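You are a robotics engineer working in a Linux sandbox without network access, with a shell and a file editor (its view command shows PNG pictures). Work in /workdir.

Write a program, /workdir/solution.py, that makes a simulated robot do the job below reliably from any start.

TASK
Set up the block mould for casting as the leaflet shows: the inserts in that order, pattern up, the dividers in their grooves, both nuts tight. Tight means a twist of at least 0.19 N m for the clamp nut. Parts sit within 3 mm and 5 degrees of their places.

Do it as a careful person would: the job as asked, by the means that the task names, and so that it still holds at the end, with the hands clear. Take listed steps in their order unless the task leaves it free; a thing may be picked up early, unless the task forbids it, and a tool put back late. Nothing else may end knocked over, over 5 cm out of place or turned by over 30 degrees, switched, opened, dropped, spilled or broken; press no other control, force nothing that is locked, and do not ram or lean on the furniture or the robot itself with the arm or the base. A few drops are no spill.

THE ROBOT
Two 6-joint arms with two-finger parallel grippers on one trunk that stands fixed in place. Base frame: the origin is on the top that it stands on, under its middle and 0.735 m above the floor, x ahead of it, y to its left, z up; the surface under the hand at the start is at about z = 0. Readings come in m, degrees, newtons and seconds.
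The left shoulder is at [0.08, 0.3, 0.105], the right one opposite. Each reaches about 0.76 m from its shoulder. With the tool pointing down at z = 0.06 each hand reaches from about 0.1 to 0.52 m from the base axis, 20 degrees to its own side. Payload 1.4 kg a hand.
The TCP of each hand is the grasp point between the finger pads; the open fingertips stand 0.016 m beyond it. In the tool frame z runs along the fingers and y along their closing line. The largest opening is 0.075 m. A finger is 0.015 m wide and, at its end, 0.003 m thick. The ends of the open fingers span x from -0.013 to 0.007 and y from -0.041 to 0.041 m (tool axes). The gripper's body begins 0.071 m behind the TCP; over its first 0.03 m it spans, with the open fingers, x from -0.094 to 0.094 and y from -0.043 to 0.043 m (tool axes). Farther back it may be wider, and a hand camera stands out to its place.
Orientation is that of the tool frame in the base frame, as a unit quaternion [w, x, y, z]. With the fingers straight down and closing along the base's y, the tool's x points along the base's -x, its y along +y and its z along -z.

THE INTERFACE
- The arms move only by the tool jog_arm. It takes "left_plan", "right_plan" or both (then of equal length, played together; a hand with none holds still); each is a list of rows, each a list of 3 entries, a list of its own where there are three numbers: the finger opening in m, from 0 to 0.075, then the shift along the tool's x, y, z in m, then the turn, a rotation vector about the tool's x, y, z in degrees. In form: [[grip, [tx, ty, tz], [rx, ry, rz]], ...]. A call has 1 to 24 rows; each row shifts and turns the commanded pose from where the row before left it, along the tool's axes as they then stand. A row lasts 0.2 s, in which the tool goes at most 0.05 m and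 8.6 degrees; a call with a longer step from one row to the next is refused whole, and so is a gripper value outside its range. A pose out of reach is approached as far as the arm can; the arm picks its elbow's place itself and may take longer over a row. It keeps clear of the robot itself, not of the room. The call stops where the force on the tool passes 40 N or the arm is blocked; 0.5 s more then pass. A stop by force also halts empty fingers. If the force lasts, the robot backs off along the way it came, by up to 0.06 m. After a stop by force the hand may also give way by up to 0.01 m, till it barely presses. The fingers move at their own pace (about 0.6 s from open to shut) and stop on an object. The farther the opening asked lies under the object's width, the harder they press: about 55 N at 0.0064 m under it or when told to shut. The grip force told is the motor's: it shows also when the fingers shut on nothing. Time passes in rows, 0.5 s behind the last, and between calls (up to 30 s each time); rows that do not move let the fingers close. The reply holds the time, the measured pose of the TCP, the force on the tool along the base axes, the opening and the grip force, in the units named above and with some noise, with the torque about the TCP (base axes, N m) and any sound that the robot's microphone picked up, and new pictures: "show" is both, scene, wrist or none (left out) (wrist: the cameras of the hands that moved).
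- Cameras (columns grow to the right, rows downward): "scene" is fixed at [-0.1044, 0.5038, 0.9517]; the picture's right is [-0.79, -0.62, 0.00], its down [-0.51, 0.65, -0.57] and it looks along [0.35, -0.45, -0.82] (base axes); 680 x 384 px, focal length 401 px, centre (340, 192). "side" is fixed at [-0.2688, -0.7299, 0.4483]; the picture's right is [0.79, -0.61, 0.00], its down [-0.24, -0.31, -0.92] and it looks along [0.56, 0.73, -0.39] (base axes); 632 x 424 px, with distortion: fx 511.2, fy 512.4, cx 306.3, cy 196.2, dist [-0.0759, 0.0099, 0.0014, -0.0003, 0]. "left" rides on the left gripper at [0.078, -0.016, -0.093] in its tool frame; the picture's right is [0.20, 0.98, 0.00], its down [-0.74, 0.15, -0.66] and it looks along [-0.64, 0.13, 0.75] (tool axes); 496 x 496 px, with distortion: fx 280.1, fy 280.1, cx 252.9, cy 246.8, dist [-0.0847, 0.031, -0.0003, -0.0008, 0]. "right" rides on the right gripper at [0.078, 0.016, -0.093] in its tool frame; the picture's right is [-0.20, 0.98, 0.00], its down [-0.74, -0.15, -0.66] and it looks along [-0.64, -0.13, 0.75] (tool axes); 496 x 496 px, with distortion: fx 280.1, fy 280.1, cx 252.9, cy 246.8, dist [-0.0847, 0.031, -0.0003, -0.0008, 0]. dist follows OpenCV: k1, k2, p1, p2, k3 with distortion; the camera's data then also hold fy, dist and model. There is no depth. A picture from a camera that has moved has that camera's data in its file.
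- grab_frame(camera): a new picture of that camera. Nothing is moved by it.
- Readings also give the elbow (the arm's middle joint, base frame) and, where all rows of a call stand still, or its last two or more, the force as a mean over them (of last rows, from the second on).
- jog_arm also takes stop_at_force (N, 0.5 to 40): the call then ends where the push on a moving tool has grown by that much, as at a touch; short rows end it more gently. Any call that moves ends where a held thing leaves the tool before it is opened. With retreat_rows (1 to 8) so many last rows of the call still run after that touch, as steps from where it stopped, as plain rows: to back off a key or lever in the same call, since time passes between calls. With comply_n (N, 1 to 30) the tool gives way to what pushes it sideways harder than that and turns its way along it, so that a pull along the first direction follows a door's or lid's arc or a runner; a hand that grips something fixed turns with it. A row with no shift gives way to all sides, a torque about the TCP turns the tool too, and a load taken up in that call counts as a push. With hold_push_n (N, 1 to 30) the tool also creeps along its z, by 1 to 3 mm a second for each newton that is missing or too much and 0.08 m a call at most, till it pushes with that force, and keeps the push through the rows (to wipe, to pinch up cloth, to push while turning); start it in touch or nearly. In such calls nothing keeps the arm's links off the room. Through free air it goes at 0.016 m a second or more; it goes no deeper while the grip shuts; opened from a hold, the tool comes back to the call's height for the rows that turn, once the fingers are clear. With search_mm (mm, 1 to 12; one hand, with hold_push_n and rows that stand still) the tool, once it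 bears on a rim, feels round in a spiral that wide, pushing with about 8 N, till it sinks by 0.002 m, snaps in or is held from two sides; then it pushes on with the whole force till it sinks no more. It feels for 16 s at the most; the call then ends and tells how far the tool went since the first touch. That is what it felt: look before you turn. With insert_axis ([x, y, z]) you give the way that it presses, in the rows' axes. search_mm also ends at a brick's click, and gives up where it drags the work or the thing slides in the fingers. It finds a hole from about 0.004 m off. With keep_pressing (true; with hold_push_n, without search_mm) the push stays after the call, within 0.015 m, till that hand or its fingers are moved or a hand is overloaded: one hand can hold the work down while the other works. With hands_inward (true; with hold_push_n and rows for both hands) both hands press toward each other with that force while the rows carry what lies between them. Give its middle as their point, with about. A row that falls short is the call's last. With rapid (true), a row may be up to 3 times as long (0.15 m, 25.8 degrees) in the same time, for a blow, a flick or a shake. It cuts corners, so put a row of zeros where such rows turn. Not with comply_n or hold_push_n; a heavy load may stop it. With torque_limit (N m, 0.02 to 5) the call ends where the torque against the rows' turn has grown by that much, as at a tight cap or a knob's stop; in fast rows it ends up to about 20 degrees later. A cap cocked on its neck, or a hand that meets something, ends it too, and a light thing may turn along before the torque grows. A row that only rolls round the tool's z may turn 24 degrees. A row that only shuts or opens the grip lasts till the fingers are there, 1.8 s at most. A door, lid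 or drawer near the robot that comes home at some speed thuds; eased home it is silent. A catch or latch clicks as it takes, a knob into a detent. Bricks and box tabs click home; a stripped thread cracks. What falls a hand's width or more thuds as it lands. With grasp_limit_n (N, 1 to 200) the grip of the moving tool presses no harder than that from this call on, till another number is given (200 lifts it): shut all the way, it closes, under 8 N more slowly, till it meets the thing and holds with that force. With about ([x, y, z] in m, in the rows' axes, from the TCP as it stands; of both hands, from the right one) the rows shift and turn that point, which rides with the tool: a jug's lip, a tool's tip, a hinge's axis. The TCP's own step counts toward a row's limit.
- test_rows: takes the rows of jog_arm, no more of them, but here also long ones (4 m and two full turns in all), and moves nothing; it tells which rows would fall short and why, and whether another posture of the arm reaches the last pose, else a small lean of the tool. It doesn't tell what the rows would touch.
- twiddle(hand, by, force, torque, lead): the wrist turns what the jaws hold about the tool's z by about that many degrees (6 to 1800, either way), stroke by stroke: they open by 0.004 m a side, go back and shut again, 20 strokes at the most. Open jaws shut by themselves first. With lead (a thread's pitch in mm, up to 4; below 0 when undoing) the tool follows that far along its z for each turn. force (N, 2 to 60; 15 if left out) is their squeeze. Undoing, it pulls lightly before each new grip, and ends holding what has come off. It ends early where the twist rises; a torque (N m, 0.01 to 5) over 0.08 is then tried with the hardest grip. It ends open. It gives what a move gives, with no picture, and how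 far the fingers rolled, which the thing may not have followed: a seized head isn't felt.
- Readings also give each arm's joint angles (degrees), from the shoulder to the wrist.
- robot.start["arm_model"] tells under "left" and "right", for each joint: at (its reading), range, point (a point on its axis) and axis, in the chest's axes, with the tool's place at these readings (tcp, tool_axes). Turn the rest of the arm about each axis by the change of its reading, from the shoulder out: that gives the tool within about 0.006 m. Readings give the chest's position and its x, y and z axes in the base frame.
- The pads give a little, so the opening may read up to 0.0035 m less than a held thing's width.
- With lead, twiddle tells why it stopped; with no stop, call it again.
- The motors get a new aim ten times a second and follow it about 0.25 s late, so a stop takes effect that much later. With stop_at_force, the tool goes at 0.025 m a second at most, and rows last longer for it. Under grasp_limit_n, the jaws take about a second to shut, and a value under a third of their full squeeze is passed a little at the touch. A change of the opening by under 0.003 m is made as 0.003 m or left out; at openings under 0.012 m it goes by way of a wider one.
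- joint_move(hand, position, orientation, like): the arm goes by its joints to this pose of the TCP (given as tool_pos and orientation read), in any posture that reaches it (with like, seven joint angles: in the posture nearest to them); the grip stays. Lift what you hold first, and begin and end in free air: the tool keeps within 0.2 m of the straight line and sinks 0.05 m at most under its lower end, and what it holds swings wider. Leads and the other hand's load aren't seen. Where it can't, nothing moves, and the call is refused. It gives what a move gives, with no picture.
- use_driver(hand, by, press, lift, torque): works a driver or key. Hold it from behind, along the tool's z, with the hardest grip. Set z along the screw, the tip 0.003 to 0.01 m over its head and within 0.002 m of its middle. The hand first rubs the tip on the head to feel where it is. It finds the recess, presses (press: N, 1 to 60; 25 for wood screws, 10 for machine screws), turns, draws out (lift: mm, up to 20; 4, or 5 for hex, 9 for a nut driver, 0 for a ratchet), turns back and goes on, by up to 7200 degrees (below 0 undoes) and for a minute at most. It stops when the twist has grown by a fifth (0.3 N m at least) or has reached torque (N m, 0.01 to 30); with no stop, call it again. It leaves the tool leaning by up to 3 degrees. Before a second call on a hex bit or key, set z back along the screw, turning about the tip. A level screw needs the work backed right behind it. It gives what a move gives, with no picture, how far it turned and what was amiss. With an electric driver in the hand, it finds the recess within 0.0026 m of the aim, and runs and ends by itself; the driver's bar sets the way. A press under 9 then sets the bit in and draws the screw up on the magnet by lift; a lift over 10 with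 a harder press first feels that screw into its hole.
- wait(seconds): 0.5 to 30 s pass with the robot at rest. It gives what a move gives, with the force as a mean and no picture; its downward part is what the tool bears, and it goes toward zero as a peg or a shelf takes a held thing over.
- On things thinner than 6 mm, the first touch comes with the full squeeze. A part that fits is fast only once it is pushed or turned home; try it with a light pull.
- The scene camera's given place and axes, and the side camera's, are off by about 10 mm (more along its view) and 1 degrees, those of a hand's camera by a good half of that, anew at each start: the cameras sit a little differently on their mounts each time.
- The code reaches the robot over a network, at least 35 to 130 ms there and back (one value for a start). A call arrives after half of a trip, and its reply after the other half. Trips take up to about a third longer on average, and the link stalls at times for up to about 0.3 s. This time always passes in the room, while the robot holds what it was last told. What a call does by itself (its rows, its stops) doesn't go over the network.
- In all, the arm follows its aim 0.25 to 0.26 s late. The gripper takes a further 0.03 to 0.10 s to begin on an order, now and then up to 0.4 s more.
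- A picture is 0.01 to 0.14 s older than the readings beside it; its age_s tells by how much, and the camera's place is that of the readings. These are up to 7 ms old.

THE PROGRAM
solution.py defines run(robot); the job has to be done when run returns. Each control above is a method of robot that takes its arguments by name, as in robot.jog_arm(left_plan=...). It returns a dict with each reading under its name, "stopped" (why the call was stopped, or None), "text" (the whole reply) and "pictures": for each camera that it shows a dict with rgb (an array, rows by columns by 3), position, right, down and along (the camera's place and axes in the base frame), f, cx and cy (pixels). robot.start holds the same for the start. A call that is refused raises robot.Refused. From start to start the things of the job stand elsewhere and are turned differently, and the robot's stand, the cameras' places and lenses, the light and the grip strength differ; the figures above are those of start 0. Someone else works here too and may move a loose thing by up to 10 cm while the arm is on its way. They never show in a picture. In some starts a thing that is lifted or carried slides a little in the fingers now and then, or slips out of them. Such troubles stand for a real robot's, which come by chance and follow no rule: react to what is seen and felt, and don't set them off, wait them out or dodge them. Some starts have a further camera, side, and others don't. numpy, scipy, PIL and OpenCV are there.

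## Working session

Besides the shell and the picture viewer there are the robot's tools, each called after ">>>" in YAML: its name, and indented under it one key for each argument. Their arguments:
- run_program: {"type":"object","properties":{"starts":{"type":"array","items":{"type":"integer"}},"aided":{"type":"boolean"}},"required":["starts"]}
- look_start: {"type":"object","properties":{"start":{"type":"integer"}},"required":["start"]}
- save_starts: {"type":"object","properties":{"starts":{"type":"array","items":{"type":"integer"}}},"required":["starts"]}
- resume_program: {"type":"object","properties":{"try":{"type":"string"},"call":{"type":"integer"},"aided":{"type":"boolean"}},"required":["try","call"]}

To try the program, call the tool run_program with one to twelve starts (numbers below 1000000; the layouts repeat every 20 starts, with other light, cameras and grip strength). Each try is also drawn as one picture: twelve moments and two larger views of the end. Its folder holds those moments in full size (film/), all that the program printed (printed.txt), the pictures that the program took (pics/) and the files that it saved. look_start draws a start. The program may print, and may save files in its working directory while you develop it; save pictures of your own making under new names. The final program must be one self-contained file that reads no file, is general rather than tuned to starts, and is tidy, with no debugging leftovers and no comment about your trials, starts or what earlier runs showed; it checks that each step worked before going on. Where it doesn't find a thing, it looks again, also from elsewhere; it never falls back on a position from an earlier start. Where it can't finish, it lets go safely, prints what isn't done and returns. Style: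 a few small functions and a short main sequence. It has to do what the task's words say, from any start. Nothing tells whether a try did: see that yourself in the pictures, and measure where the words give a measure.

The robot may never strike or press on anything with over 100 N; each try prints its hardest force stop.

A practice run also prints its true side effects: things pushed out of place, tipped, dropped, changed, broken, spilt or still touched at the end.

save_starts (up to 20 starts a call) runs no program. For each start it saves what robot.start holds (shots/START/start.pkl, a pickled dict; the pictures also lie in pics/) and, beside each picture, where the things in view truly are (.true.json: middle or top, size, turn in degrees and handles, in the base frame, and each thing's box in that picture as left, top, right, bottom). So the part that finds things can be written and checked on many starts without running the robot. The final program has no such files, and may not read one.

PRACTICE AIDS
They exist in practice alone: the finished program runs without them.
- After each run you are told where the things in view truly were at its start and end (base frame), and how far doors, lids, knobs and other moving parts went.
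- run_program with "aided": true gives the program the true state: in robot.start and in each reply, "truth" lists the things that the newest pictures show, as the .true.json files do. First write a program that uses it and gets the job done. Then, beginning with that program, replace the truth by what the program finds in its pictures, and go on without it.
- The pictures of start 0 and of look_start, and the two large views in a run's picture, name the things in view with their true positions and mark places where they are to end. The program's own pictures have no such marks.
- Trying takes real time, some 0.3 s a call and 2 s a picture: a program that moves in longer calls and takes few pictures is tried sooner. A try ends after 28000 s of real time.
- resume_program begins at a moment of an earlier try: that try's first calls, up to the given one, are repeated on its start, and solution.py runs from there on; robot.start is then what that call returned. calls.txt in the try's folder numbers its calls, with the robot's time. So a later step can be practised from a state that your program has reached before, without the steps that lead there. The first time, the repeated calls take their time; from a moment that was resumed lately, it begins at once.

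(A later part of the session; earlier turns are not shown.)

>>> run_program:
  starts: [1,2,6,7,8,11,12,14,15,16]
  aided: true

```text
start 1: the program ran to its end; ended at 913 s after 501 calls; force stops 0; side effects: mould nut1 is still touched; picture: runs/025_start1/film.png
truly, at the start (base frame, m): flower insert middle [0.246, 0.635, 0.019], turned -19.0 degrees; pyramid insert middle [0.142, 0.534, 0.01], turned -73.0 degrees; ring insert middle [0.264, 0.25, 0.019], turned 15.0 degrees; grooved rail middle [0.544, 0.554, 0.029], turned -98.0 degrees; clamp bar middle [0.43, -0.09, 0.021], turned -91.0 degrees; grooved rail middle [0.385, 0.502, 0.029], turned 86.0 degrees; clamp bar middle [0.49, -0.09, 0.021], turned -89.0 degrees; divider middle [0.31, -0.005, 0.029], turned -90.0 degrees; divider middle [0.31, -0.05, 0.029], turned -90.0 degrees; divider middle [0.31, -0.095, 0.029], turned -90.0 degrees; divider middle [0.31, -0.14, 0.029], turned -90.0 degrees; clamp nut middle [0.242, -0.176, 0.017], turned -152.0 degrees; clamp nut middle [0.342, -0.238, 0.017], turned 124.0 degrees; mould base middle [0.38, 0.21, 0.045], turned -90.0 degrees; block mould work board middle [0.4, 0.21, 0.011], turned -90.0 degrees; leaflet middle [0.701, 0.168, 0.133], turned -87.0 degrees
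truly, at the end (base frame, m): flower insert middle [0.38, 0.266, 0.027], turned -180.0 degrees; pyramid insert middle [0.38, 0.21, 0.027], turned 180.0 degrees; ring insert middle [0.38, 0.154, 0.027], turned -90.0 degrees; grooved rail middle [0.416, 0.209, 0.042], turned 90.0 degrees; clamp bar middle [0.342, 0.211, 0.066], turned -90.0 degrees; grooved rail middle [0.343, 0.209, 0.042], turned -90.0 degrees; clamp bar middle [0.418, 0.211, 0.066], turned -90.0 degrees; divider middle [0.379, 0.294, 0.042], turned -90.0 degrees; divider middle [0.38, 0.238, 0.042], turned -90.0 degrees; divider middle [0.379, 0.182, 0.042], turned -90.0 degrees; divider middle [0.38, 0.125, 0.042], turned -90.0 degrees; clamp nut middle [0.242, -0.176, 0.017], turned -152.0 degrees; clamp nut middle [0.418, 0.21, 0.083], turned -79.0 degrees; mould base middle [0.38, 0.21, 0.045], turned -90.0 degrees; block mould work board middle [0.4, 0.21, 0.011], turned -90.0 degrees; leaflet middle [0.701, 0.168, 0.133], turned -87.0 degrees
EXC

start 2: the program ran to its end; ended at 1069 s after 677 calls; force stops 0; side effects: mould nut1 is still touched; picture: runs/025_start2/film.png
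truly, at the start (base frame, m): flower insert middle [0.163, 0.191, 0.01], turned -86.0 degrees; pyramid insert middle [0.227, 0.343, 0.019], turned -43.0 degrees; ring insert middle [0.216, 0.429, 0.018], turned -146.0 degrees; grooved rail middle [0.405, 0.275, 0.029], turned -104.0 degrees; clamp bar middle [0.43, -0.29, 0.021], turned -91.0 degrees; grooved rail middle [0.561, 0.309, 0.029], turned -101.0 degrees; clamp bar middle [0.49, -0.29, 0.021], turned -89.0 degrees; divider middle [0.31, -0.205, 0.029], turned -90.0 degrees; divider middle [0.31, -0.25, 0.029], turned -90.0 degrees; divider middle [0.31, -0.295, 0.029], turned -90.0 degrees; divider middle [0.31, -0.34, 0.029], turned -90.0 degrees; clamp nut middle [0.222, -0.371, 0.017], turned -88.0 degrees; clamp nut middle [0.342, -0.4, 0.017], turned -90.0 degrees; mould base middle [0.38, 0.01, 0.045], turned -90.0 degrees; block mould work board middle [0.4, 0.01, 0.011], turned -90.0 degrees; leaflet middle [0.705, 0.01, 0.133], turned -90.0 degrees
truly, at the end (base frame, m): flower insert middle [0.381, 0.066, 0.027], turned 1.0 degrees; pyramid insert middle [0.381, 0.01, 0.027], turned -90.0 degrees; ring insert middle [0.381, -0.046, 0.027], turned -180.0 degrees; grooved rail middle [0.344, 0.009, 0.042], turned -90.0 degrees; clamp bar middle [0.418, 0.01, 0.066], turned -90.0 degrees; grooved rail middle [0.417, 0.01, 0.042], turned 90.0 degrees; clamp bar middle [0.342, 0.01, 0.066], turned 90.0 degrees; divider middle [0.38, 0.094, 0.042], turned -90.0 degrees; divider middle [0.381, 0.038, 0.042], turned -90.0 degrees; divider middle [0.381, -0.018, 0.042], turned -90.0 degrees; divider middle [0.381, -0.075, 0.042], turned -89.0 degrees; clamp nut middle [0.222, -0.371, 0.017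], turned -88.0 degrees; clamp nut middle [0.418, 0.01, 0.084], turned -106.0 degrees; mould base middle [0.38, 0.01, 0.045], turned -90.0 degrees; block mould work board middle [0.4, 0.01, 0.011], turned -90.0 degrees; leaflet middle [0.705, 0.01, 0.133], turned -90.0 degrees
EXC

start 6: the program ran to its end; ended at 1011 s after 616 calls; force stops 0; side effects: none; picture: runs/025_start6/film.png
truly, at the start (base frame, m): flower insert middle [0.263, 0.05, 0.019], turned 117.0 degrees; pyramid insert middle [0.127, 0.111, 0.01], turned -106.0 degrees; ring insert middle [0.217, 0.312, 0.018], turned 162.0 degrees; grooved rail middle [0.558, 0.231, 0.029], turned -95.0 degrees; clamp bar middle [0.43, -0.39, 0.021], turned -91.0 degrees; grooved rail middle [0.488, 0.155, 0.029], turned 88.0 degrees; clamp bar middle [0.49, -0.39, 0.021], turned -89.0 degrees; divider middle [0.31, -0.305, 0.029], turned -90.0 degrees; divider middle [0.31, -0.35, 0.029], turned -90.0 degrees; divider middle [0.31, -0.395, 0.029], turned -90.0 degrees; divider middle [0.31, -0.44, 0.029], turned -90.0 degrees; clamp nut middle [0.306, -0.257, 0.017], turned 5.0 degrees; clamp nut middle [0.367, -0.339, 0.017], turned -97.0 degrees; block mould work board middle [0.4, -0.09, 0.011], turned -90.0 degrees; mould base middle [0.38, -0.09, 0.045], turned -90.0 degrees; leaflet middle [0.698, -0.129, 0.133], turned -89.0 degrees
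truly, at the end (base frame, m): flower insert middle [0.38, -0.033, 0.027], turned 90.0 degrees; pyramid insert middle [0.38, -0.089, 0.027], turned -180.0 degrees; ring insert middle [0.38, -0.145, 0.027], turned 180.0 degrees; grooved rail middle [0.343, -0.089, 0.042], turned -90.0 degrees; clamp bar middle [0.43, -0.39, 0.021], turned -91.0 degrees; grooved rail middle [0.416, -0.089, 0.042], turned 90.0 degrees; clamp bar middle [0.49, -0.39, 0.021], turned -89.0 degrees; divider middle [0.307, -0.322, 0.024], turned -73.0 degrees; divider middle [0.38, -0.117, 0.042], turned -90.0 degrees; divider middle [0.379, -0.061, 0.042], turned -90.0 degrees; divider middle [0.379, -0.005, 0.042], turned -90.0 degrees; clamp nut middle [0.306, -0.257, 0.017], turned 5.0 degrees; clamp nut middle [0.367, -0.339, 0.017], turned -97.0 degrees; mould base middle [0.38, -0.09, 0.045], turned -90.0 degrees; block mould work board middle [0.4, -0.09, 0.011], turned -90.0 degrees; leaflet middle [0.698, -0.129, 0.133], turned -89.0 degrees
EXC

start 7: the program ran to its end; ended at 887 s after 571 calls; force stops 0; side effects: mould nut0 is still touched; picture: runs/025_start7/film.png
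truly, at the start (base frame, m): flower insert middle [0.228, 0.5, 0.019], turned 36.0 degrees; pyramid insert middle [0.167, 0.325, 0.018], turned 155.0 degrees; ring insert middle [0.199, 0.125, 0.019], turned 173.0 degrees; grooved rail middle [0.333, 0.451, 0.029], turned -104.0 degrees; clamp bar middle [0.38, -0.14, 0.021], turned -91.0 degrees; grooved rail middle [0.498, 0.492, 0.029], turned 90.0 degrees; clamp bar middle [0.44, -0.14, 0.021], turned -89.0 degrees; divider middle [0.26, -0.055, 0.029], turned -90.0 degrees; divider middle [0.26, -0.1, 0.029], turned -90.0 degrees; divider middle [0.26, -0.145, 0.029], turned -90.0 degrees; divider middle [0.26, -0.19, 0.029], turned -90.0 degrees; clamp nut middle [0.092, 0.04, 0.008], turned -4.0 degrees; clamp nut middle [0.399, -0.302, 0.011], turned 177.0 degrees; mould base middle [0.33, 0.16, 0.045], turned -90.0 degrees; block mould work board middle [0.35, 0.16, 0.011], turned -90.0 degrees; leaflet middle [0.648, 0.065, 0.133], turned -89.0 degrees
truly, at the end (base frame, m): flower insert middle [0.33, 0.217, 0.027], turned -90.0 degrees; pyramid insert middle [0.33, 0.161, 0.027], turned -180.0 degrees; ring insert middle [0.331, 0.104, 0.027], turned 90.0 degrees; grooved rail middle [0.366, 0.16, 0.042], turned 90.0 degrees; clamp bar middle [0.368, 0.161, 0.066], turned -90.0 degrees; grooved rail middle [0.293, 0.16, 0.042], turned -90.0 degrees; clamp bar middle [0.292, 0.16, 0.066], turned -90.0 degrees; divider middle [0.329, 0.244, 0.042], turned -90.0 degrees; divider middle [0.331, 0.188, 0.042], turned -90.0 degrees; divider middle [0.33, 0.132, 0.042], turned -90.0 degrees; divider middle [0.331, 0.076, 0.042], turned -90.0 degrees; clamp nut middle [0.368, 0.16, 0.083], turned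 -105.0 degrees; clamp nut middle [0.399, -0.302, 0.011], turned 177.0 degrees; mould base middle [0.33, 0.16, 0.045], turned -90.0 degrees; block mould work board middle [0.35, 0.16, 0.011], turned -90.0 degrees; leaflet middle [0.648, 0.065, 0.133], turned -89.0 degrees
EXC

start 8: the program ran to its end; ended at 898 s after 815 calls; force stops 0; side effects: mould nut0 is still touched; picture: runs/025_start8/film.png
truly, at the start (base frame, m): flower insert middle [0.277, 0.255, 0.019], turned -13.0 degrees; pyramid insert middle [0.197, 0.481, 0.019], turned 20.0 degrees; ring insert middle [0.207, 0.036, 0.019], turned -93.0 degrees; grooved rail middle [0.352, 0.355, 0.029], turned -89.0 degrees; clamp bar middle [0.38, -0.24, 0.021], turned -91.0 degrees; grooved rail middle [0.448, 0.345, 0.029], turned -79.0 degrees; clamp bar middle [0.44, -0.24, 0.021], turned -89.0 degrees; divider middle [0.26, -0.155, 0.029], turned -90.0 degrees; divider middle [0.26, -0.2, 0.029], turned -90.0 degrees; divider middle [0.26, -0.245, 0.029], turned -90.0 degrees; divider middle [0.26, -0.29, 0.029], turned -90.0 degrees; clamp nut middle [0.146, -0.357, 0.013], turned -99.0 degrees; clamp nut middle [0.39, -0.4, 0.01], turned -10.0 degrees; mould base middle [0.33, 0.06, 0.045], turned -90.0 degrees; block mould work board middle [0.35, 0.06, 0.011], turned -90.0 degrees; leaflet middle [0.656, 0.045, 0.133], turned -90.0 degrees
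truly, at the end (base frame, m): flower insert middle [0.331, 0.116, 0.027], turned -180.0 degrees; pyramid insert middle [0.33, 0.06, 0.027], turned -1.0 degrees; ring insert middle [0.33, 0.004, 0.027], turned -91.0 degrees; grooved rail middle [0.367, 0.06, 0.042], turned 90.0 degrees; clamp bar middle [0.368, 0.059, 0.066], turned -90.0 degrees; grooved rail middle [0.293, 0.061, 0.042], turned -90.0 degrees; clamp bar middle [0.292, 0.06, 0.066], turned -90.0 degrees; divider middle [0.331, 0.144, 0.042], turned -91.0 degrees; divider middle [0.331, 0.088, 0.042], turned -91.0 degrees; divider middle [0.329, -0.023, 0.042], turned -91.0 degrees; divider middle [0.331, 0.032, 0.042], turned -91.0 degrees; clamp nut middle [0.368, 0.06, 0.084], turned 59.0 degrees; clamp nut middle [0.39, -0.4, 0.01], turned -10.0 degrees; mould base middle [0.33, 0.06, 0.045], turned -90.0 degrees; block mould work board middle [0.35, 0.06, 0.011], turned -90.0 degrees; leaflet middle [0.656, 0.045, 0.133], turned -90.0 degrees
EXC

start 11: the program ran to its end; ended at 1310 s after 751 calls; force stops 0; side effects: mould nut1 is still touched; picture: runs/025_start11/film.png
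truly, at the start (base frame, m): flower insert middle [0.212, 0.293, 0.017], turned -98.0 degrees; pyramid insert middle [0.305, 0.227, 0.019], turned 155.0 degrees; ring insert middle [0.239, 0.094, 0.019], turned -100.0 degrees; grooved rail middle [0.402, 0.205, 0.029], turned -89.0 degrees; clamp bar middle [0.43, -0.39, 0.021], turned -91.0 degrees; grooved rail middle [0.523, 0.264, 0.029], turned 65.0 degrees; clamp bar middle [0.49, -0.39, 0.021], turned -89.0 degrees; divider middle [0.31, -0.305, 0.029], turned -90.0 degrees; divider middle [0.31, -0.35, 0.029], turned -90.0 degrees; divider middle [0.31, -0.395, 0.029], turned -90.0 degrees; divider middle [0.31, -0.44, 0.029], turned -90.0 degrees; clamp nut middle [0.094, -0.475, 0.008], turned -157.0 degrees; clamp nut middle [0.381, -0.397, 0.017], turned -166.0 degrees; block mould work board middle [0.4, -0.09, 0.011], turned -90.0 degrees; mould base middle [0.38, -0.09, 0.045], turned -90.0 degrees; leaflet middle [0.702, -0.098, 0.133], turned -91.0 degrees
truly, at the end (base frame, m): flower insert middle [0.38, -0.034, 0.027], turned -90.0 degrees; pyramid insert middle [0.381, -0.09, 0.027], turned -180.0 degrees; ring insert middle [0.381, -0.146, 0.027], turned -90.0 degrees; grooved rail middle [0.344, -0.09, 0.042], turned -90.0 degrees; clamp bar middle [0.342, -0.09, 0.066], turned 90.0 degrees; grooved rail middle [0.417, -0.09, 0.042], turned 90.0 degrees; clamp bar middle [0.418, -0.09, 0.066], turned 90.0 degrees; divider middle [0.381, -0.006, 0.042], turned -90.0 degrees; divider middle [0.38, -0.174, 0.042], turned -90.0 degrees; divider middle [0.38, -0.062, 0.042], turned -90.0 degrees; divider middle [0.38, -0.118, 0.042], turned -90.0 degrees; clamp nut middle [0.094, -0.475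, 0.008], turned -157.0 degrees; clamp nut middle [0.418, -0.09, 0.084], turned 0.0 degrees; mould base middle [0.38, -0.09, 0.045], turned -90.0 degrees; block mould work board middle [0.4, -0.09, 0.011], turned -90.0 degrees; leaflet middle [0.702, -0.098, 0.133], turned -91.0 degrees
EXC

start 12: the program ran to its end; ended at 1029 s after 552 calls; force stops 0; side effects: mould nut1 is still touched; picture: runs/025_start12/film.png
truly, at the start (base frame, m): flower insert middle [0.216, 0.362, 0.018], turned -37.0 degrees; pyramid insert middle [0.207, 0.279, 0.016], turned -11.0 degrees; ring insert middle [0.192, 0.189, 0.014], turned 137.0 degrees; grooved rail middle [0.378, 0.376, 0.029], turned 100.0 degrees; clamp bar middle [0.43, -0.34, 0.021], turned -91.0 degrees; grooved rail middle [0.568, 0.246, 0.029], turned 22.0 degrees; clamp bar middle [0.49, -0.34, 0.021], turned -89.0 degrees; divider middle [0.31, -0.255, 0.029], turned -90.0 degrees; divider middle [0.31, -0.3, 0.029], turned -90.0 degrees; divider middle [0.31, -0.345, 0.029], turned -90.0 degrees; divider middle [0.31, -0.39, 0.029], turned -90.0 degrees; clamp nut middle [0.282, -0.151, 0.017], turned -95.0 degrees; clamp nut middle [0.364, -0.499, 0.011], turned 59.0 degrees; block mould work board middle [0.4, -0.04, 0.011], turned -90.0 degrees; mould base middle [0.38, -0.04, 0.045], turned -90.0 degrees; leaflet middle [0.7, -0.057, 0.133], turned -92.0 degrees
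truly, at the end (base frame, m): flower insert middle [0.38, 0.016, 0.027], turned -90.0 degrees; pyramid insert middle [0.38, -0.04, 0.027], turned 90.0 degrees; ring insert middle [0.38, -0.096, 0.027], turned 180.0 degrees; grooved rail middle [0.416, -0.04, 0.042], turned 90.0 degrees; clamp bar middle [0.342, -0.04, 0.066], turned -90.0 degrees; grooved rail middle [0.343, -0.04, 0.042], turned -90.0 degrees; clamp bar middle [0.418, -0.041, 0.066], turned 90.0 degrees; divider middle [0.38, -0.012, 0.042], turned -90.0 degrees; divider middle [0.379, -0.068, 0.042], turned -90.0 degrees; divider middle [0.379, -0.124, 0.042], turned -90.0 degrees; divider middle [0.38, 0.044, 0.042], turned -90.0 degrees; clamp nut middle [0.282, -0.151, 0.017], turned -95.0 degrees; clamp nut middle [0.418, -0.04, 0.084], turned 45.0 degrees; mould base middle [0.38, -0.04, 0.045], turned -90.0 degrees; block mould work board middle [0.4, -0.04, 0.011], turned -90.0 degrees; leaflet middle [0.7, -0.057, 0.133], turned -92.0 degrees
EXC

start 14: the program ran to its end; ended at 852 s after 669 calls; force stops 0; side effects: none; picture: runs/025_start14/film.png
truly, at the start (base frame, m): flower insert middle [0.176, 0.491, 0.019], turned -179.0 degrees; pyramid insert middle [0.15, 0.338, 0.014], turned 93.0 degrees; ring insert middle [0.203, 0.051, 0.019], turned 122.0 degrees; grooved rail middle [0.316, 0.39, 0.029], turned 39.0 degrees; clamp bar middle [0.38, -0.24, 0.021], turned -91.0 degrees; grooved rail middle [0.497, 0.377, 0.029], turned 91.0 degrees; clamp bar middle [0.44, -0.24, 0.021], turned -89.0 degrees; divider middle [0.26, -0.155, 0.029], turned -90.0 degrees; divider middle [0.26, -0.2, 0.029], turned -90.0 degrees; divider middle [0.26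, -0.245, 0.029], turned -90.0 degrees; divider middle [0.26, -0.29, 0.029], turned -90.0 degrees; clamp nut middle [0.201, -0.379, 0.017], turned 77.0 degrees; clamp nut middle [0.294, -0.399, 0.012], turned -42.0 degrees; mould base middle [0.33, 0.06, 0.045], turned -90.0 degrees; block mould work board middle [0.35, 0.06, 0.011], turned -90.0 degrees; leaflet middle [0.657, 0.094, 0.133], turned -90.0 degrees
truly, at the end (base frame, m): flower insert middle [0.33, 0.117, 0.027], turned 0.0 degrees; pyramid insert middle [0.33, 0.061, 0.027], turned -180.0 degrees; ring insert middle [0.33, 0.004, 0.027], turned 90.0 degrees; grooved rail middle [0.293, 0.06, 0.042], turned -90.0 degrees; clamp bar middle [0.38, -0.24, 0.021], turned -91.0 degrees; grooved rail middle [0.366, 0.06, 0.042], turned 90.0 degrees; clamp bar middle [0.44, -0.24, 0.021], turned -89.0 degrees; divider middle [0.33, 0.145, 0.042], turned -90.0 degrees; divider middle [0.33, 0.089, 0.042], turned -90.0 degrees; divider middle [0.33, 0.032, 0.042], turned -90.0 degrees; divider middle [0.211, -0.004, 0.029], turned 0.0 degrees; clamp nut middle [0.201, -0.379, 0.017], turned 77.0 degrees; clamp nut middle [0.293, -0.4, 0.011], turned -46.0 degrees; mould base middle [0.33, 0.06, 0.045], turned -90.0 degrees; block mould work board middle [0.35, 0.06, 0.011], turned -90.0 degrees; leaflet middle [0.657, 0.094, 0.133], turned -90.0 degrees
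EXC

start 15: the program ran to its end; ended at 984 s after 527 calls; force stops 0; side effects: mould nut1 is still touched; picture: runs/025_start15/film.png
truly, at the start (base frame, m): flower insert middle [0.327, 0.254, 0.019], turned 32.0 degrees; pyramid insert middle [0.226, 0.339, 0.019], turned 80.0 degrees; ring insert middle [0.245, -0.106, 0.019], turned -124.0 degrees; grooved rail middle [0.402, 0.255, 0.029], turned -89.0 degrees; clamp bar middle [0.43, -0.34, 0.021], turned -91.0 degrees; grooved rail middle [0.514, 0.199, 0.029], turned 130.0 degrees; clamp bar middle [0.49, -0.34, 0.021], turned -89.0 degrees; divider middle [0.31, -0.255, 0.029], turned -90.0 degrees; divider middle [0.31, -0.3, 0.029], turned -90.0 degrees; divider middle [0.31, -0.345, 0.029], turned -90.0 degrees; divider middle [0.31, -0.39, 0.029], turned -90.0 degrees; clamp nut middle [0.223, -0.513, 0.013], turned 6.0 degrees; clamp nut middle [0.447, -0.486, 0.017], turned -76.0 degrees; block mould work board middle [0.4, -0.04, 0.011], turned -90.0 degrees; mould base middle [0.38, -0.04, 0.045], turned -90.0 degrees; leaflet middle [0.707, -0.075, 0.133], turned -90.0 degrees
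truly, at the end (base frame, m): flower insert middle [0.381, 0.016, 0.027], turned 0.0 degrees; pyramid insert middle [0.381, -0.04, 0.027], turned 0.0 degrees; ring insert middle [0.38, -0.096, 0.027], turned -90.0 degrees; grooved rail middle [0.344, -0.041, 0.042], turned -90.0 degrees; clamp bar middle [0.342, -0.04, 0.066], turned 90.0 degrees; grooved rail middle [0.417, -0.04, 0.042], turned 90.0 degrees; clamp bar middle [0.419, -0.04, 0.066], turned 90.0 degrees; divider middle [0.379, -0.013, 0.042], turned -90.0 degrees; divider middle [0.379, -0.124, 0.042], turned -90.0 degrees; divider middle [0.379, -0.069, 0.042], turned -90.0 degrees; divider middle [0.379, 0.044, 0.042], turned -90.0 degrees; clamp nut middle [0.256, 0.009, 0.017], turned 68.0 degrees; clamp nut middle [0.418, -0.04, 0.084], turned -139.0 degrees; mould base middle [0.38, -0.04, 0.045], turned -90.0 degrees; block mould work board middle [0.4, -0.04, 0.011], turned -90.0 degrees; leaflet middle [0.707, -0.075, 0.133], turned -90.0 degrees
EXC

start 16: the program ran to its end; ended at 958 s after 567 calls; force stops 0; side effects: none; picture: runs/025_start16/film.png
truly, at the start (base frame, m): flower insert middle [0.24, 0.248, 0.019], turned -24.0 degrees; pyramid insert middle [0.231, 0.447, 0.019], turned -112.0 degrees; ring insert middle [0.326, 0.466, 0.017], turned 12.0 degrees; grooved rail middle [0.39, 0.283, 0.029], turned -79.0 degrees; clamp bar middle [0.43, -0.29, 0.021], turned -91.0 degrees; grooved rail middle [0.517, 0.396, 0.029], turned -75.0 degrees; clamp bar middle [0.49, -0.29, 0.021], turned -89.0 degrees; divider middle [0.31, -0.205, 0.029], turned -90.0 degrees; divider middle [0.31, -0.25, 0.029], turned -90.0 degrees; divider middle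 [0.31, -0.295, 0.029], turned -90.0 degrees; divider middle [0.31, -0.34, 0.029], turned -90.0 degrees; clamp nut middle [0.278, -0.074, 0.017], turned -169.0 degrees; clamp nut middle [0.554, -0.342, 0.017], turned -151.0 degrees; mould base middle [0.38, 0.01, 0.045], turned -90.0 degrees; block mould work board middle [0.4, 0.01, 0.011], turned -90.0 degrees; leaflet middle [0.701, 0.046, 0.133], turned -89.0 degrees
truly, at the end (base frame, m): flower insert middle [0.381, 0.067, 0.027], turned -90.0 degrees; pyramid insert middle [0.381, 0.011, 0.027], turned -180.0 degrees; ring insert middle [0.381, -0.045, 0.027], turned 180.0 degrees; grooved rail middle [0.417, 0.011, 0.042], turned 90.0 degrees; clamp bar middle [0.43, -0.29, 0.021], turned -91.0 degrees; grooved rail middle [0.344, 0.011, 0.042], turned -90.0 degrees; clamp bar middle [0.49, -0.29, 0.021], turned -89.0 degrees; divider middle [0.328, -0.176, 0.018], turned 90.0 degrees; divider middle [0.38, 0.039, 0.042], turned -90.0 degrees; divider middle [0.38, -0.017, 0.042], turned -89.0 degrees; divider middle [0.381, 0.095, 0.042], turned -90.0 degrees; clamp nut middle [0.278, -0.074, 0.017], turned -169.0 degrees; clamp nut middle [0.554, -0.342, 0.017], turned -152.0 degrees; mould base middle [0.38, 0.01, 0.045], turned -90.0 degrees; block mould work board middle [0.4, 0.01, 0.011], turned -90.0 degrees; leaflet middle [0.701, 0.046, 0.133], turned -89.0 degrees
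EXC
```

```bash
cd /workdir; tail -n 15 runs/025_start1/log.txt | cut -c1-220; for s in 6 14 16; do echo == $s; tail -n 40 runs/025_start$s/log.txt | cut -c1-200; done
```

```text
           ~~~~~~~~~~~^^^^^^^^^^^^^^^^^^^^^^^^^^^^^^^^^^^^^^^^^^^
  File "solution.py", line 704, in follow
    DEV.jog(self, points[first + 1:first + 25], options)  #dev
    ~~~~~~~^^^^^^^^^^^^^^^^^^^^^^^^^^^^^^^^^^^^^^^^^^^^^
  File "solution.py", line 1665, in jog
    if r['stopped'] or set(options)-{'grasp_limit_n','torque_limit'}: s.log('  jog',arm.side,len(rows),{k:(np.round(v,2).tolist()) for k,v in options.items()},'F',r[arm.side+'_contact_force'],'t',r['time_s'],'|',r['stopp
                                                                                                           ~~~~~~~~^^^^^
    return _wrapfunc(a, 'round', decimals=decimals, out=out)
    return _wrapit(obj, method, *args, **kwds)
    result = getattr(arr, method)(*args, **kwds)
numpy._core._exceptions._UFuncOutputCastingError: Cannot cast ufunc 'multiply' output from dtype('float64') to dtype('bool') with casting rule 'same_kind'

== 6
   v176 fixture n695 0.75 [ 0.43  0.75  1.19 -0.08 -0.09 -0.17] +- [0.09 0.11 0.1  0.07 0.08 0.03]
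   v176 divider n77 0.84 [-1.37  0.07 -0.07  0.02 -0.56 -0.09] +- [0.43 0.12 0.72 0.18 0.66 0.23]
   v176 divider n81 0.93 [-1.77  0.02  0.28  0.02 -1.01 -0.16] +- [0.73 0.17 1.53 0.18 0.7  0.23]
   held fit 0.84 0.93 v176 1 [-2.56  0.02 -0.24  0.02 -1.11 -0.16] TRUE [-0.8  0.4  1. ] tilt 1 dyaw -0.1
  off [-1.18 -1.44  4.04 -0.23  7.43  0.15] 3.3555873238605476
   v177 fixture n672 0.76 [-0.3   0.2  -0.3  -0.01 -0.09  0.01] +- [0.08 0.1  0.1  0.06 0.07 0.03]
   v177 divider n76 0.88 [-0.02  0.03  0.1  -0.02  0.12 -0.2 ] +- [0.39 0.13 0.72 0.18 0.54 0.23]
   v177 divider n77 0.89 [-0.24 -0.02  0.61 -0.03  0.32 -0.21] +- [0.74 0.17 1.55 0.18 0.75 0.23]
   held fit 0.88 0.89 v177 1 [-2.6   0.02 -0.14 -0.02 -0.99 -0.2 ] TRUE [-0.7  0.2  1.1] tilt 6 dyaw -0.0
  off [-0.34 -0.09 -0.14  0.28  0.5   0.02] 0.3738617846949728
   v178 fixture n613 0.73 [ 0.21  0.55  0.76 -0.3  -0.11 -0.1 ] +- [0.05 0.07 0.08 0.06 0.06 0.03]
   v178 divider n57 0.89 [-0.06 -0.01 -0.05  0.05 -0.31  0.02] +- [0.62 0.12 0.76 0.2  1.55 0.26]
   v178 divider n57 0.89 [-0.04  0.   -0.3   0.06 -0.6   0.02] +- [0.88 0.17 1.71 0.2  2.04 0.27]
   held fit 0.89 0.89 v178 1 [-2.57 -0.01 -0.3   0.05 -1.41  0.02] TRUE [-0.9  0.5  1.2] tilt 1 dyaw -0.1
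  sunk TRUE [ 0.   1.  28.5] tilt 1 dyaw 1.0
   down 0 [ 0.25 -1.34 18.87 -0.29 -0.15 -0.72] [2.8, 2.0, 0.1]
   down 0 [-0.28 -1.39  7.66 -0.21 -0.05  0.09] [1.8, 1.5, 0.7]
   down 0 [-0.81 -1.19 -0.18 -0.17  0.3  -0.6 ] [-1.5, 0.2, -1.1]
   down 0 [ 0.77 -0.58 -1.08 -0.1  -0.05  0.21] [-3.1, -1.2, 2.7]
   v179 fixture n605 0.72 [ 0.28 -1.04 -0.19  0.24  0.02  0.2 ] +- [0.06 0.08 0.09 0.06 0.07 0.03]
   v179 divider n42 0.88 [-0.    0.53 -0.03 -0.    0.    0.14] +- [0.6  0.1  0.3  0.05 0.05 0.29]
   v179 divider n43 0.90 [-0.    0.22 -2.11 -0.29  0.17  0.2 ] +- [1.   0.64 3.15 1.65 1.94 0.42]
RESULT divider v179 0.88 0.90 proud -2.0 [-0.06  0.12 -2.11 -0.29  0.17  0.2 ] TRUE [0.  1.  0.5] tilt 0 dyaw 0.0
CHECKPOINT 8 divider call 616 t 1011.0
Traceback (most recent call last):
  File "solution.py", line 1688, in run
    try: _run(robot)
         ~~~~^^^^^^^
  File "solution.py", line 1609, in run
    work(cell, steps)
    ~~~~^^^^^^^^^^^^^
  File "solution.py", line 1595, in work
    part = install(cell, kind, [place for other, place in steps if other is kind])
  File "solution.py", line 1558, in install
    part = choose(cell, kind, goals)
  File "solution.py", line 1185, in choose
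    return parts[linear_sum_assignment(costs)[1][0]]
                 ~~~~~~~~~~~~~~~~~~~~~^^^^^^^
ValueError: expected a matrix (2-D array), got a 1 array

== 14
   settle 0.45 [ 0.24  0.05 -0.22 -0.27 -0.18  0.12] lag [-0.09 -0.18 -0.04 -0.29 -0.18  0.09]
   v139 fixture n516 0.62 [-0.49 -0.31  0.08 -0.02 -0.06  0.12] +- [0.07 0.1  0.09 0.06 0.07 0.03]
   v139 divider n64 0.60 [-2.01 -0.22 -0.97 -0.05  0.53  0.01] +- [0.37 0.16 0.63 0.18 0.61 0.23]
   v139 divider n64 0.66 [-1.88 -0.09 -1.9  -0.05 -0.05 -0.05] +- [0.46 0.21 1.01 0.19 0.62 0.22]
   held fit 0.60 0.66 v139 1 [-1.4  -0.22 -0.5  -0.05  1.09  0.01] TRUE [-1.2  0.7  1.6] tilt 8 dyaw 0.6
  off [ 0.42  0.21  0.31 -0.15 -0.09  0.36] 0.5713627315562755
   v140 fixture n504 0.63 [ 0.94  0.2   0.87 -0.07  0.28 -0.11] +- [0.05 0.08 0.08 0.06 0.07 0.03]
   v140 divider n60 0.78 [-1.6  -0.21 -0.82 -0.   -0.1  -0.14] +- [0.4  0.16 0.64 0.19 0.82 0.25]
   v140 divider n58 0.74 [-1.44 -0.07 -1.76 -0.02 -0.89 -0.17] +- [0.51 0.21 1.   0.19 0.85 0.25]
   held fit 0.78 0.74 v140 1 [-0.9  -0.22 -0.32  0.    0.46 -0.14] TRUE [0.  0.4 1.8] tilt 2 dyaw -0.1
  sunk TRUE [-1.   1.  33.5] tilt 2 dyaw -1.0
   down 0 [-0.   -0.18 24.01  0.08 -0.19  0.12] [0.3, -0.3, 0.1]
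   down 0 [-0.17 -0.33 19.81  0.18 -0.08 -0.68] [-0.7, -2.2, -0.9]
   down 0 [ 0.3  -0.35 15.09  0.31  0.29  0.36] [-2.1, -1.5, -0.8]
   down 0 [ 0.63 -0.4  11.21  0.16  0.15 -0.46] [1.4, 1.1, 0.5]
   down 0 [-0.97  0.7   7.61  0.09  0.04  0.11] [1.0, 1.2, 0.5]
   down 0 [-0.43  0.56  2.35  0.34 -0.31 -0.2 ] [1.4, 2.0, -0.3]
   down 0 [-0.09  1.07  0.22  0.41 -0.56  0.16] [2.2, 2.6, 2.5]
   down 0 [ 0.49  0.78 -0.52  0.68 -0.56 -0.16] [1.2, 1.8, 2.9]
   v141 fixture n502 0.64 [ 0.32  0.25 -0.89  0.   -0.11 -0.2 ] +- [0.06 0.07 0.08 0.05 0.06 0.03]
   v141 divider n41 0.85 [-0.   -0.05 -0.01  0.   -0.   -0.11] +- [0.6  0.12 0.3  0.05 0.05 0.27]
   v141 divider n42 0.88 [-0.   -0.22 -1.33  0.43 -0.01 -0.24] +- [1.   0.73 2.43 1.63 1.82 0.5 ]
RESULT divider v141 0.85 0.88 proud -1.3 [ 0.   -0.07 -1.33  0.43 -0.01 -0.24] TRUE [-0.   0.   0.5] tilt 0 dyaw 0.0
CHECKPOINT 8 divider call 669 t 852.0
Traceback (most recent call last):
  File "solution.py", line 1688, in run
    try: _run(robot)
         ~~~~^^^^^^^
  File "solution.py", line 1609, in run
    work(cell, steps)
    ~~~~^^^^^^^^^^^^^
  File "solution.py", line 1595, in work
    part = install(cell, kind, [place for other, place in steps if other is kind])
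  File "solution.py", line 1558, in install
    part = choose(cell, kind, goals)
  File "solution.py", line 1185, in choose
    return parts[linear_sum_assignment(costs)[1][0]]
                 ~~~~~~~~~~~~~~~~~~~~~^^^^^^^
ValueError: expected a matrix (2-D array), got a 1 array

== 16
   held fit 0.82 0.84 v187 1 [-0.34 -0.58 -1.08  0.15  0.05 -0.26] TRUE [-1.5  1.3  2.4] tilt 1 dyaw -0.1
  off [-2.24 -0.18 -0.25  0.34  8.24  0.04] 2.679054035589147
   settle 0.43 [ 0.18  0.35 -0.73 -0.21 -0.04  0.15] lag [ 0.1  -0.47  0.19 -0.21  0.05 -0.01]
   v188 fixture n504 0.68 [-0.   -0.14  0.5   0.01 -0.08  0.11] +- [0.07 0.09 0.09 0.06 0.08 0.03]
   v188 divider n69 0.70 [-0.38 -0.61 -1.08  0.24 -0.37 -0.27] +- [0.24 0.16 0.59 0.16 0.4  0.2 ]
   v188 divider n67 0.67 [ 0.09 -0.33 -2.53  0.31 -0.94 -0.16] +- [0.33 0.21 0.89 0.17 0.47 0.21]
   held fit 0.70 0.67 v188 1 [-0.31 -0.58 -1.02  0.24  0.07 -0.27] TRUE [-1.8  1.6  2.3] tilt 7 dyaw -0.3
  off [-0.11  0.3  -0.32 -0.29  0.02  0.27] 0.45880659415381053
   v189 fixture n476 0.70 [ 0.86 -0.22  0.09 -0.57  0.18 -0.38] +- [0.04 0.07 0.08 0.06 0.07 0.03]
   v189 divider n62 0.87 [-0.25 -0.61 -1.22  0.21 -0.48 -0.23] +- [0.33 0.16 0.61 0.18 0.78 0.27]
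   v189 divider n59 0.80 [ 0.17 -0.32 -2.69  0.26 -1.25 -0.18] +- [0.39 0.21 0.89 0.18 0.81 0.27]
   held fit 0.87 0.80 v189 1 [-0.16 -0.59 -1.16  0.21 -0.03 -0.23] TRUE [-1.1  0.8  1.8] tilt 1 dyaw 0.3
  sunk TRUE [-1.   1.  29.5] tilt 1 dyaw 1.0
   down 0 [ 1.52 -0.65 20.99 -0.06 -0.48 -0.4 ] [0.1, 0.5, -0.1]
   down 0 [ 1.22 -1.03 14.36  0.08 -0.26  0.2 ] [-0.9, -0.8, 0.2]
   down 0 [ 0.8  -1.02  9.21  0.08 -0.03 -0.61] [-1.5, -0.9, -0.7]
   down 0 [ 1.31 -1.08  5.88  0.08  0.08  0.21] [-0.9, -0.2, 0.3]
   down 0 [ 0.92 -1.03  0.52 -0.06 -0.14 -0.39] [1.7, 1.9, -0.3]
   down 0 [ 0.67  0.11 -0.98  0.3  -0.49  0.34] [0.9, 0.6, 1.9]
   v190 fixture n485 0.68 [-0.49 -0.25 -0.66  0.07 -0.1   0.24] +- [0.05 0.07 0.08 0.06 0.07 0.03]
   v190 divider n42 0.88 [-0.    0.6  -0.06 -0.    0.    0.17] +- [0.6  0.11 0.3  0.05 0.05 0.28]
   v190 divider n42 0.91 [-0.   -0.16 -3.97  0.42  0.28  0.14] +- [1.   0.72 2.33 1.62 1.82 0.49]
RESULT divider v190 0.88 0.91 proud -3.8 [-0.1  -0.02 -3.97  0.42  0.28  0.14] TRUE [0.  1.  0.5] tilt 0 dyaw 1.0
CHECKPOINT 8 divider call 567 t 957.6
Traceback (most recent call last):
  File "solution.py", line 1688, in run
    try: _run(robot)
         ~~~~^^^^^^^
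  File "solution.py", line 1609, in run
    work(cell, steps)
    ~~~~^^^^^^^^^^^^^
  File "solution.py", line 1595, in work
    part = install(cell, kind, [place for other, place in steps if other is kind])
  File "solution.py", line 1558, in install
    part = choose(cell, kind, goals)
  File "solution.py", line 1185, in choose
    return parts[linear_sum_assignment(costs)[1][0]]
                 ~~~~~~~~~~~~~~~~~~~~~^^^^^^^
ValueError: expected a matrix (2-D array), got a 1 array
```

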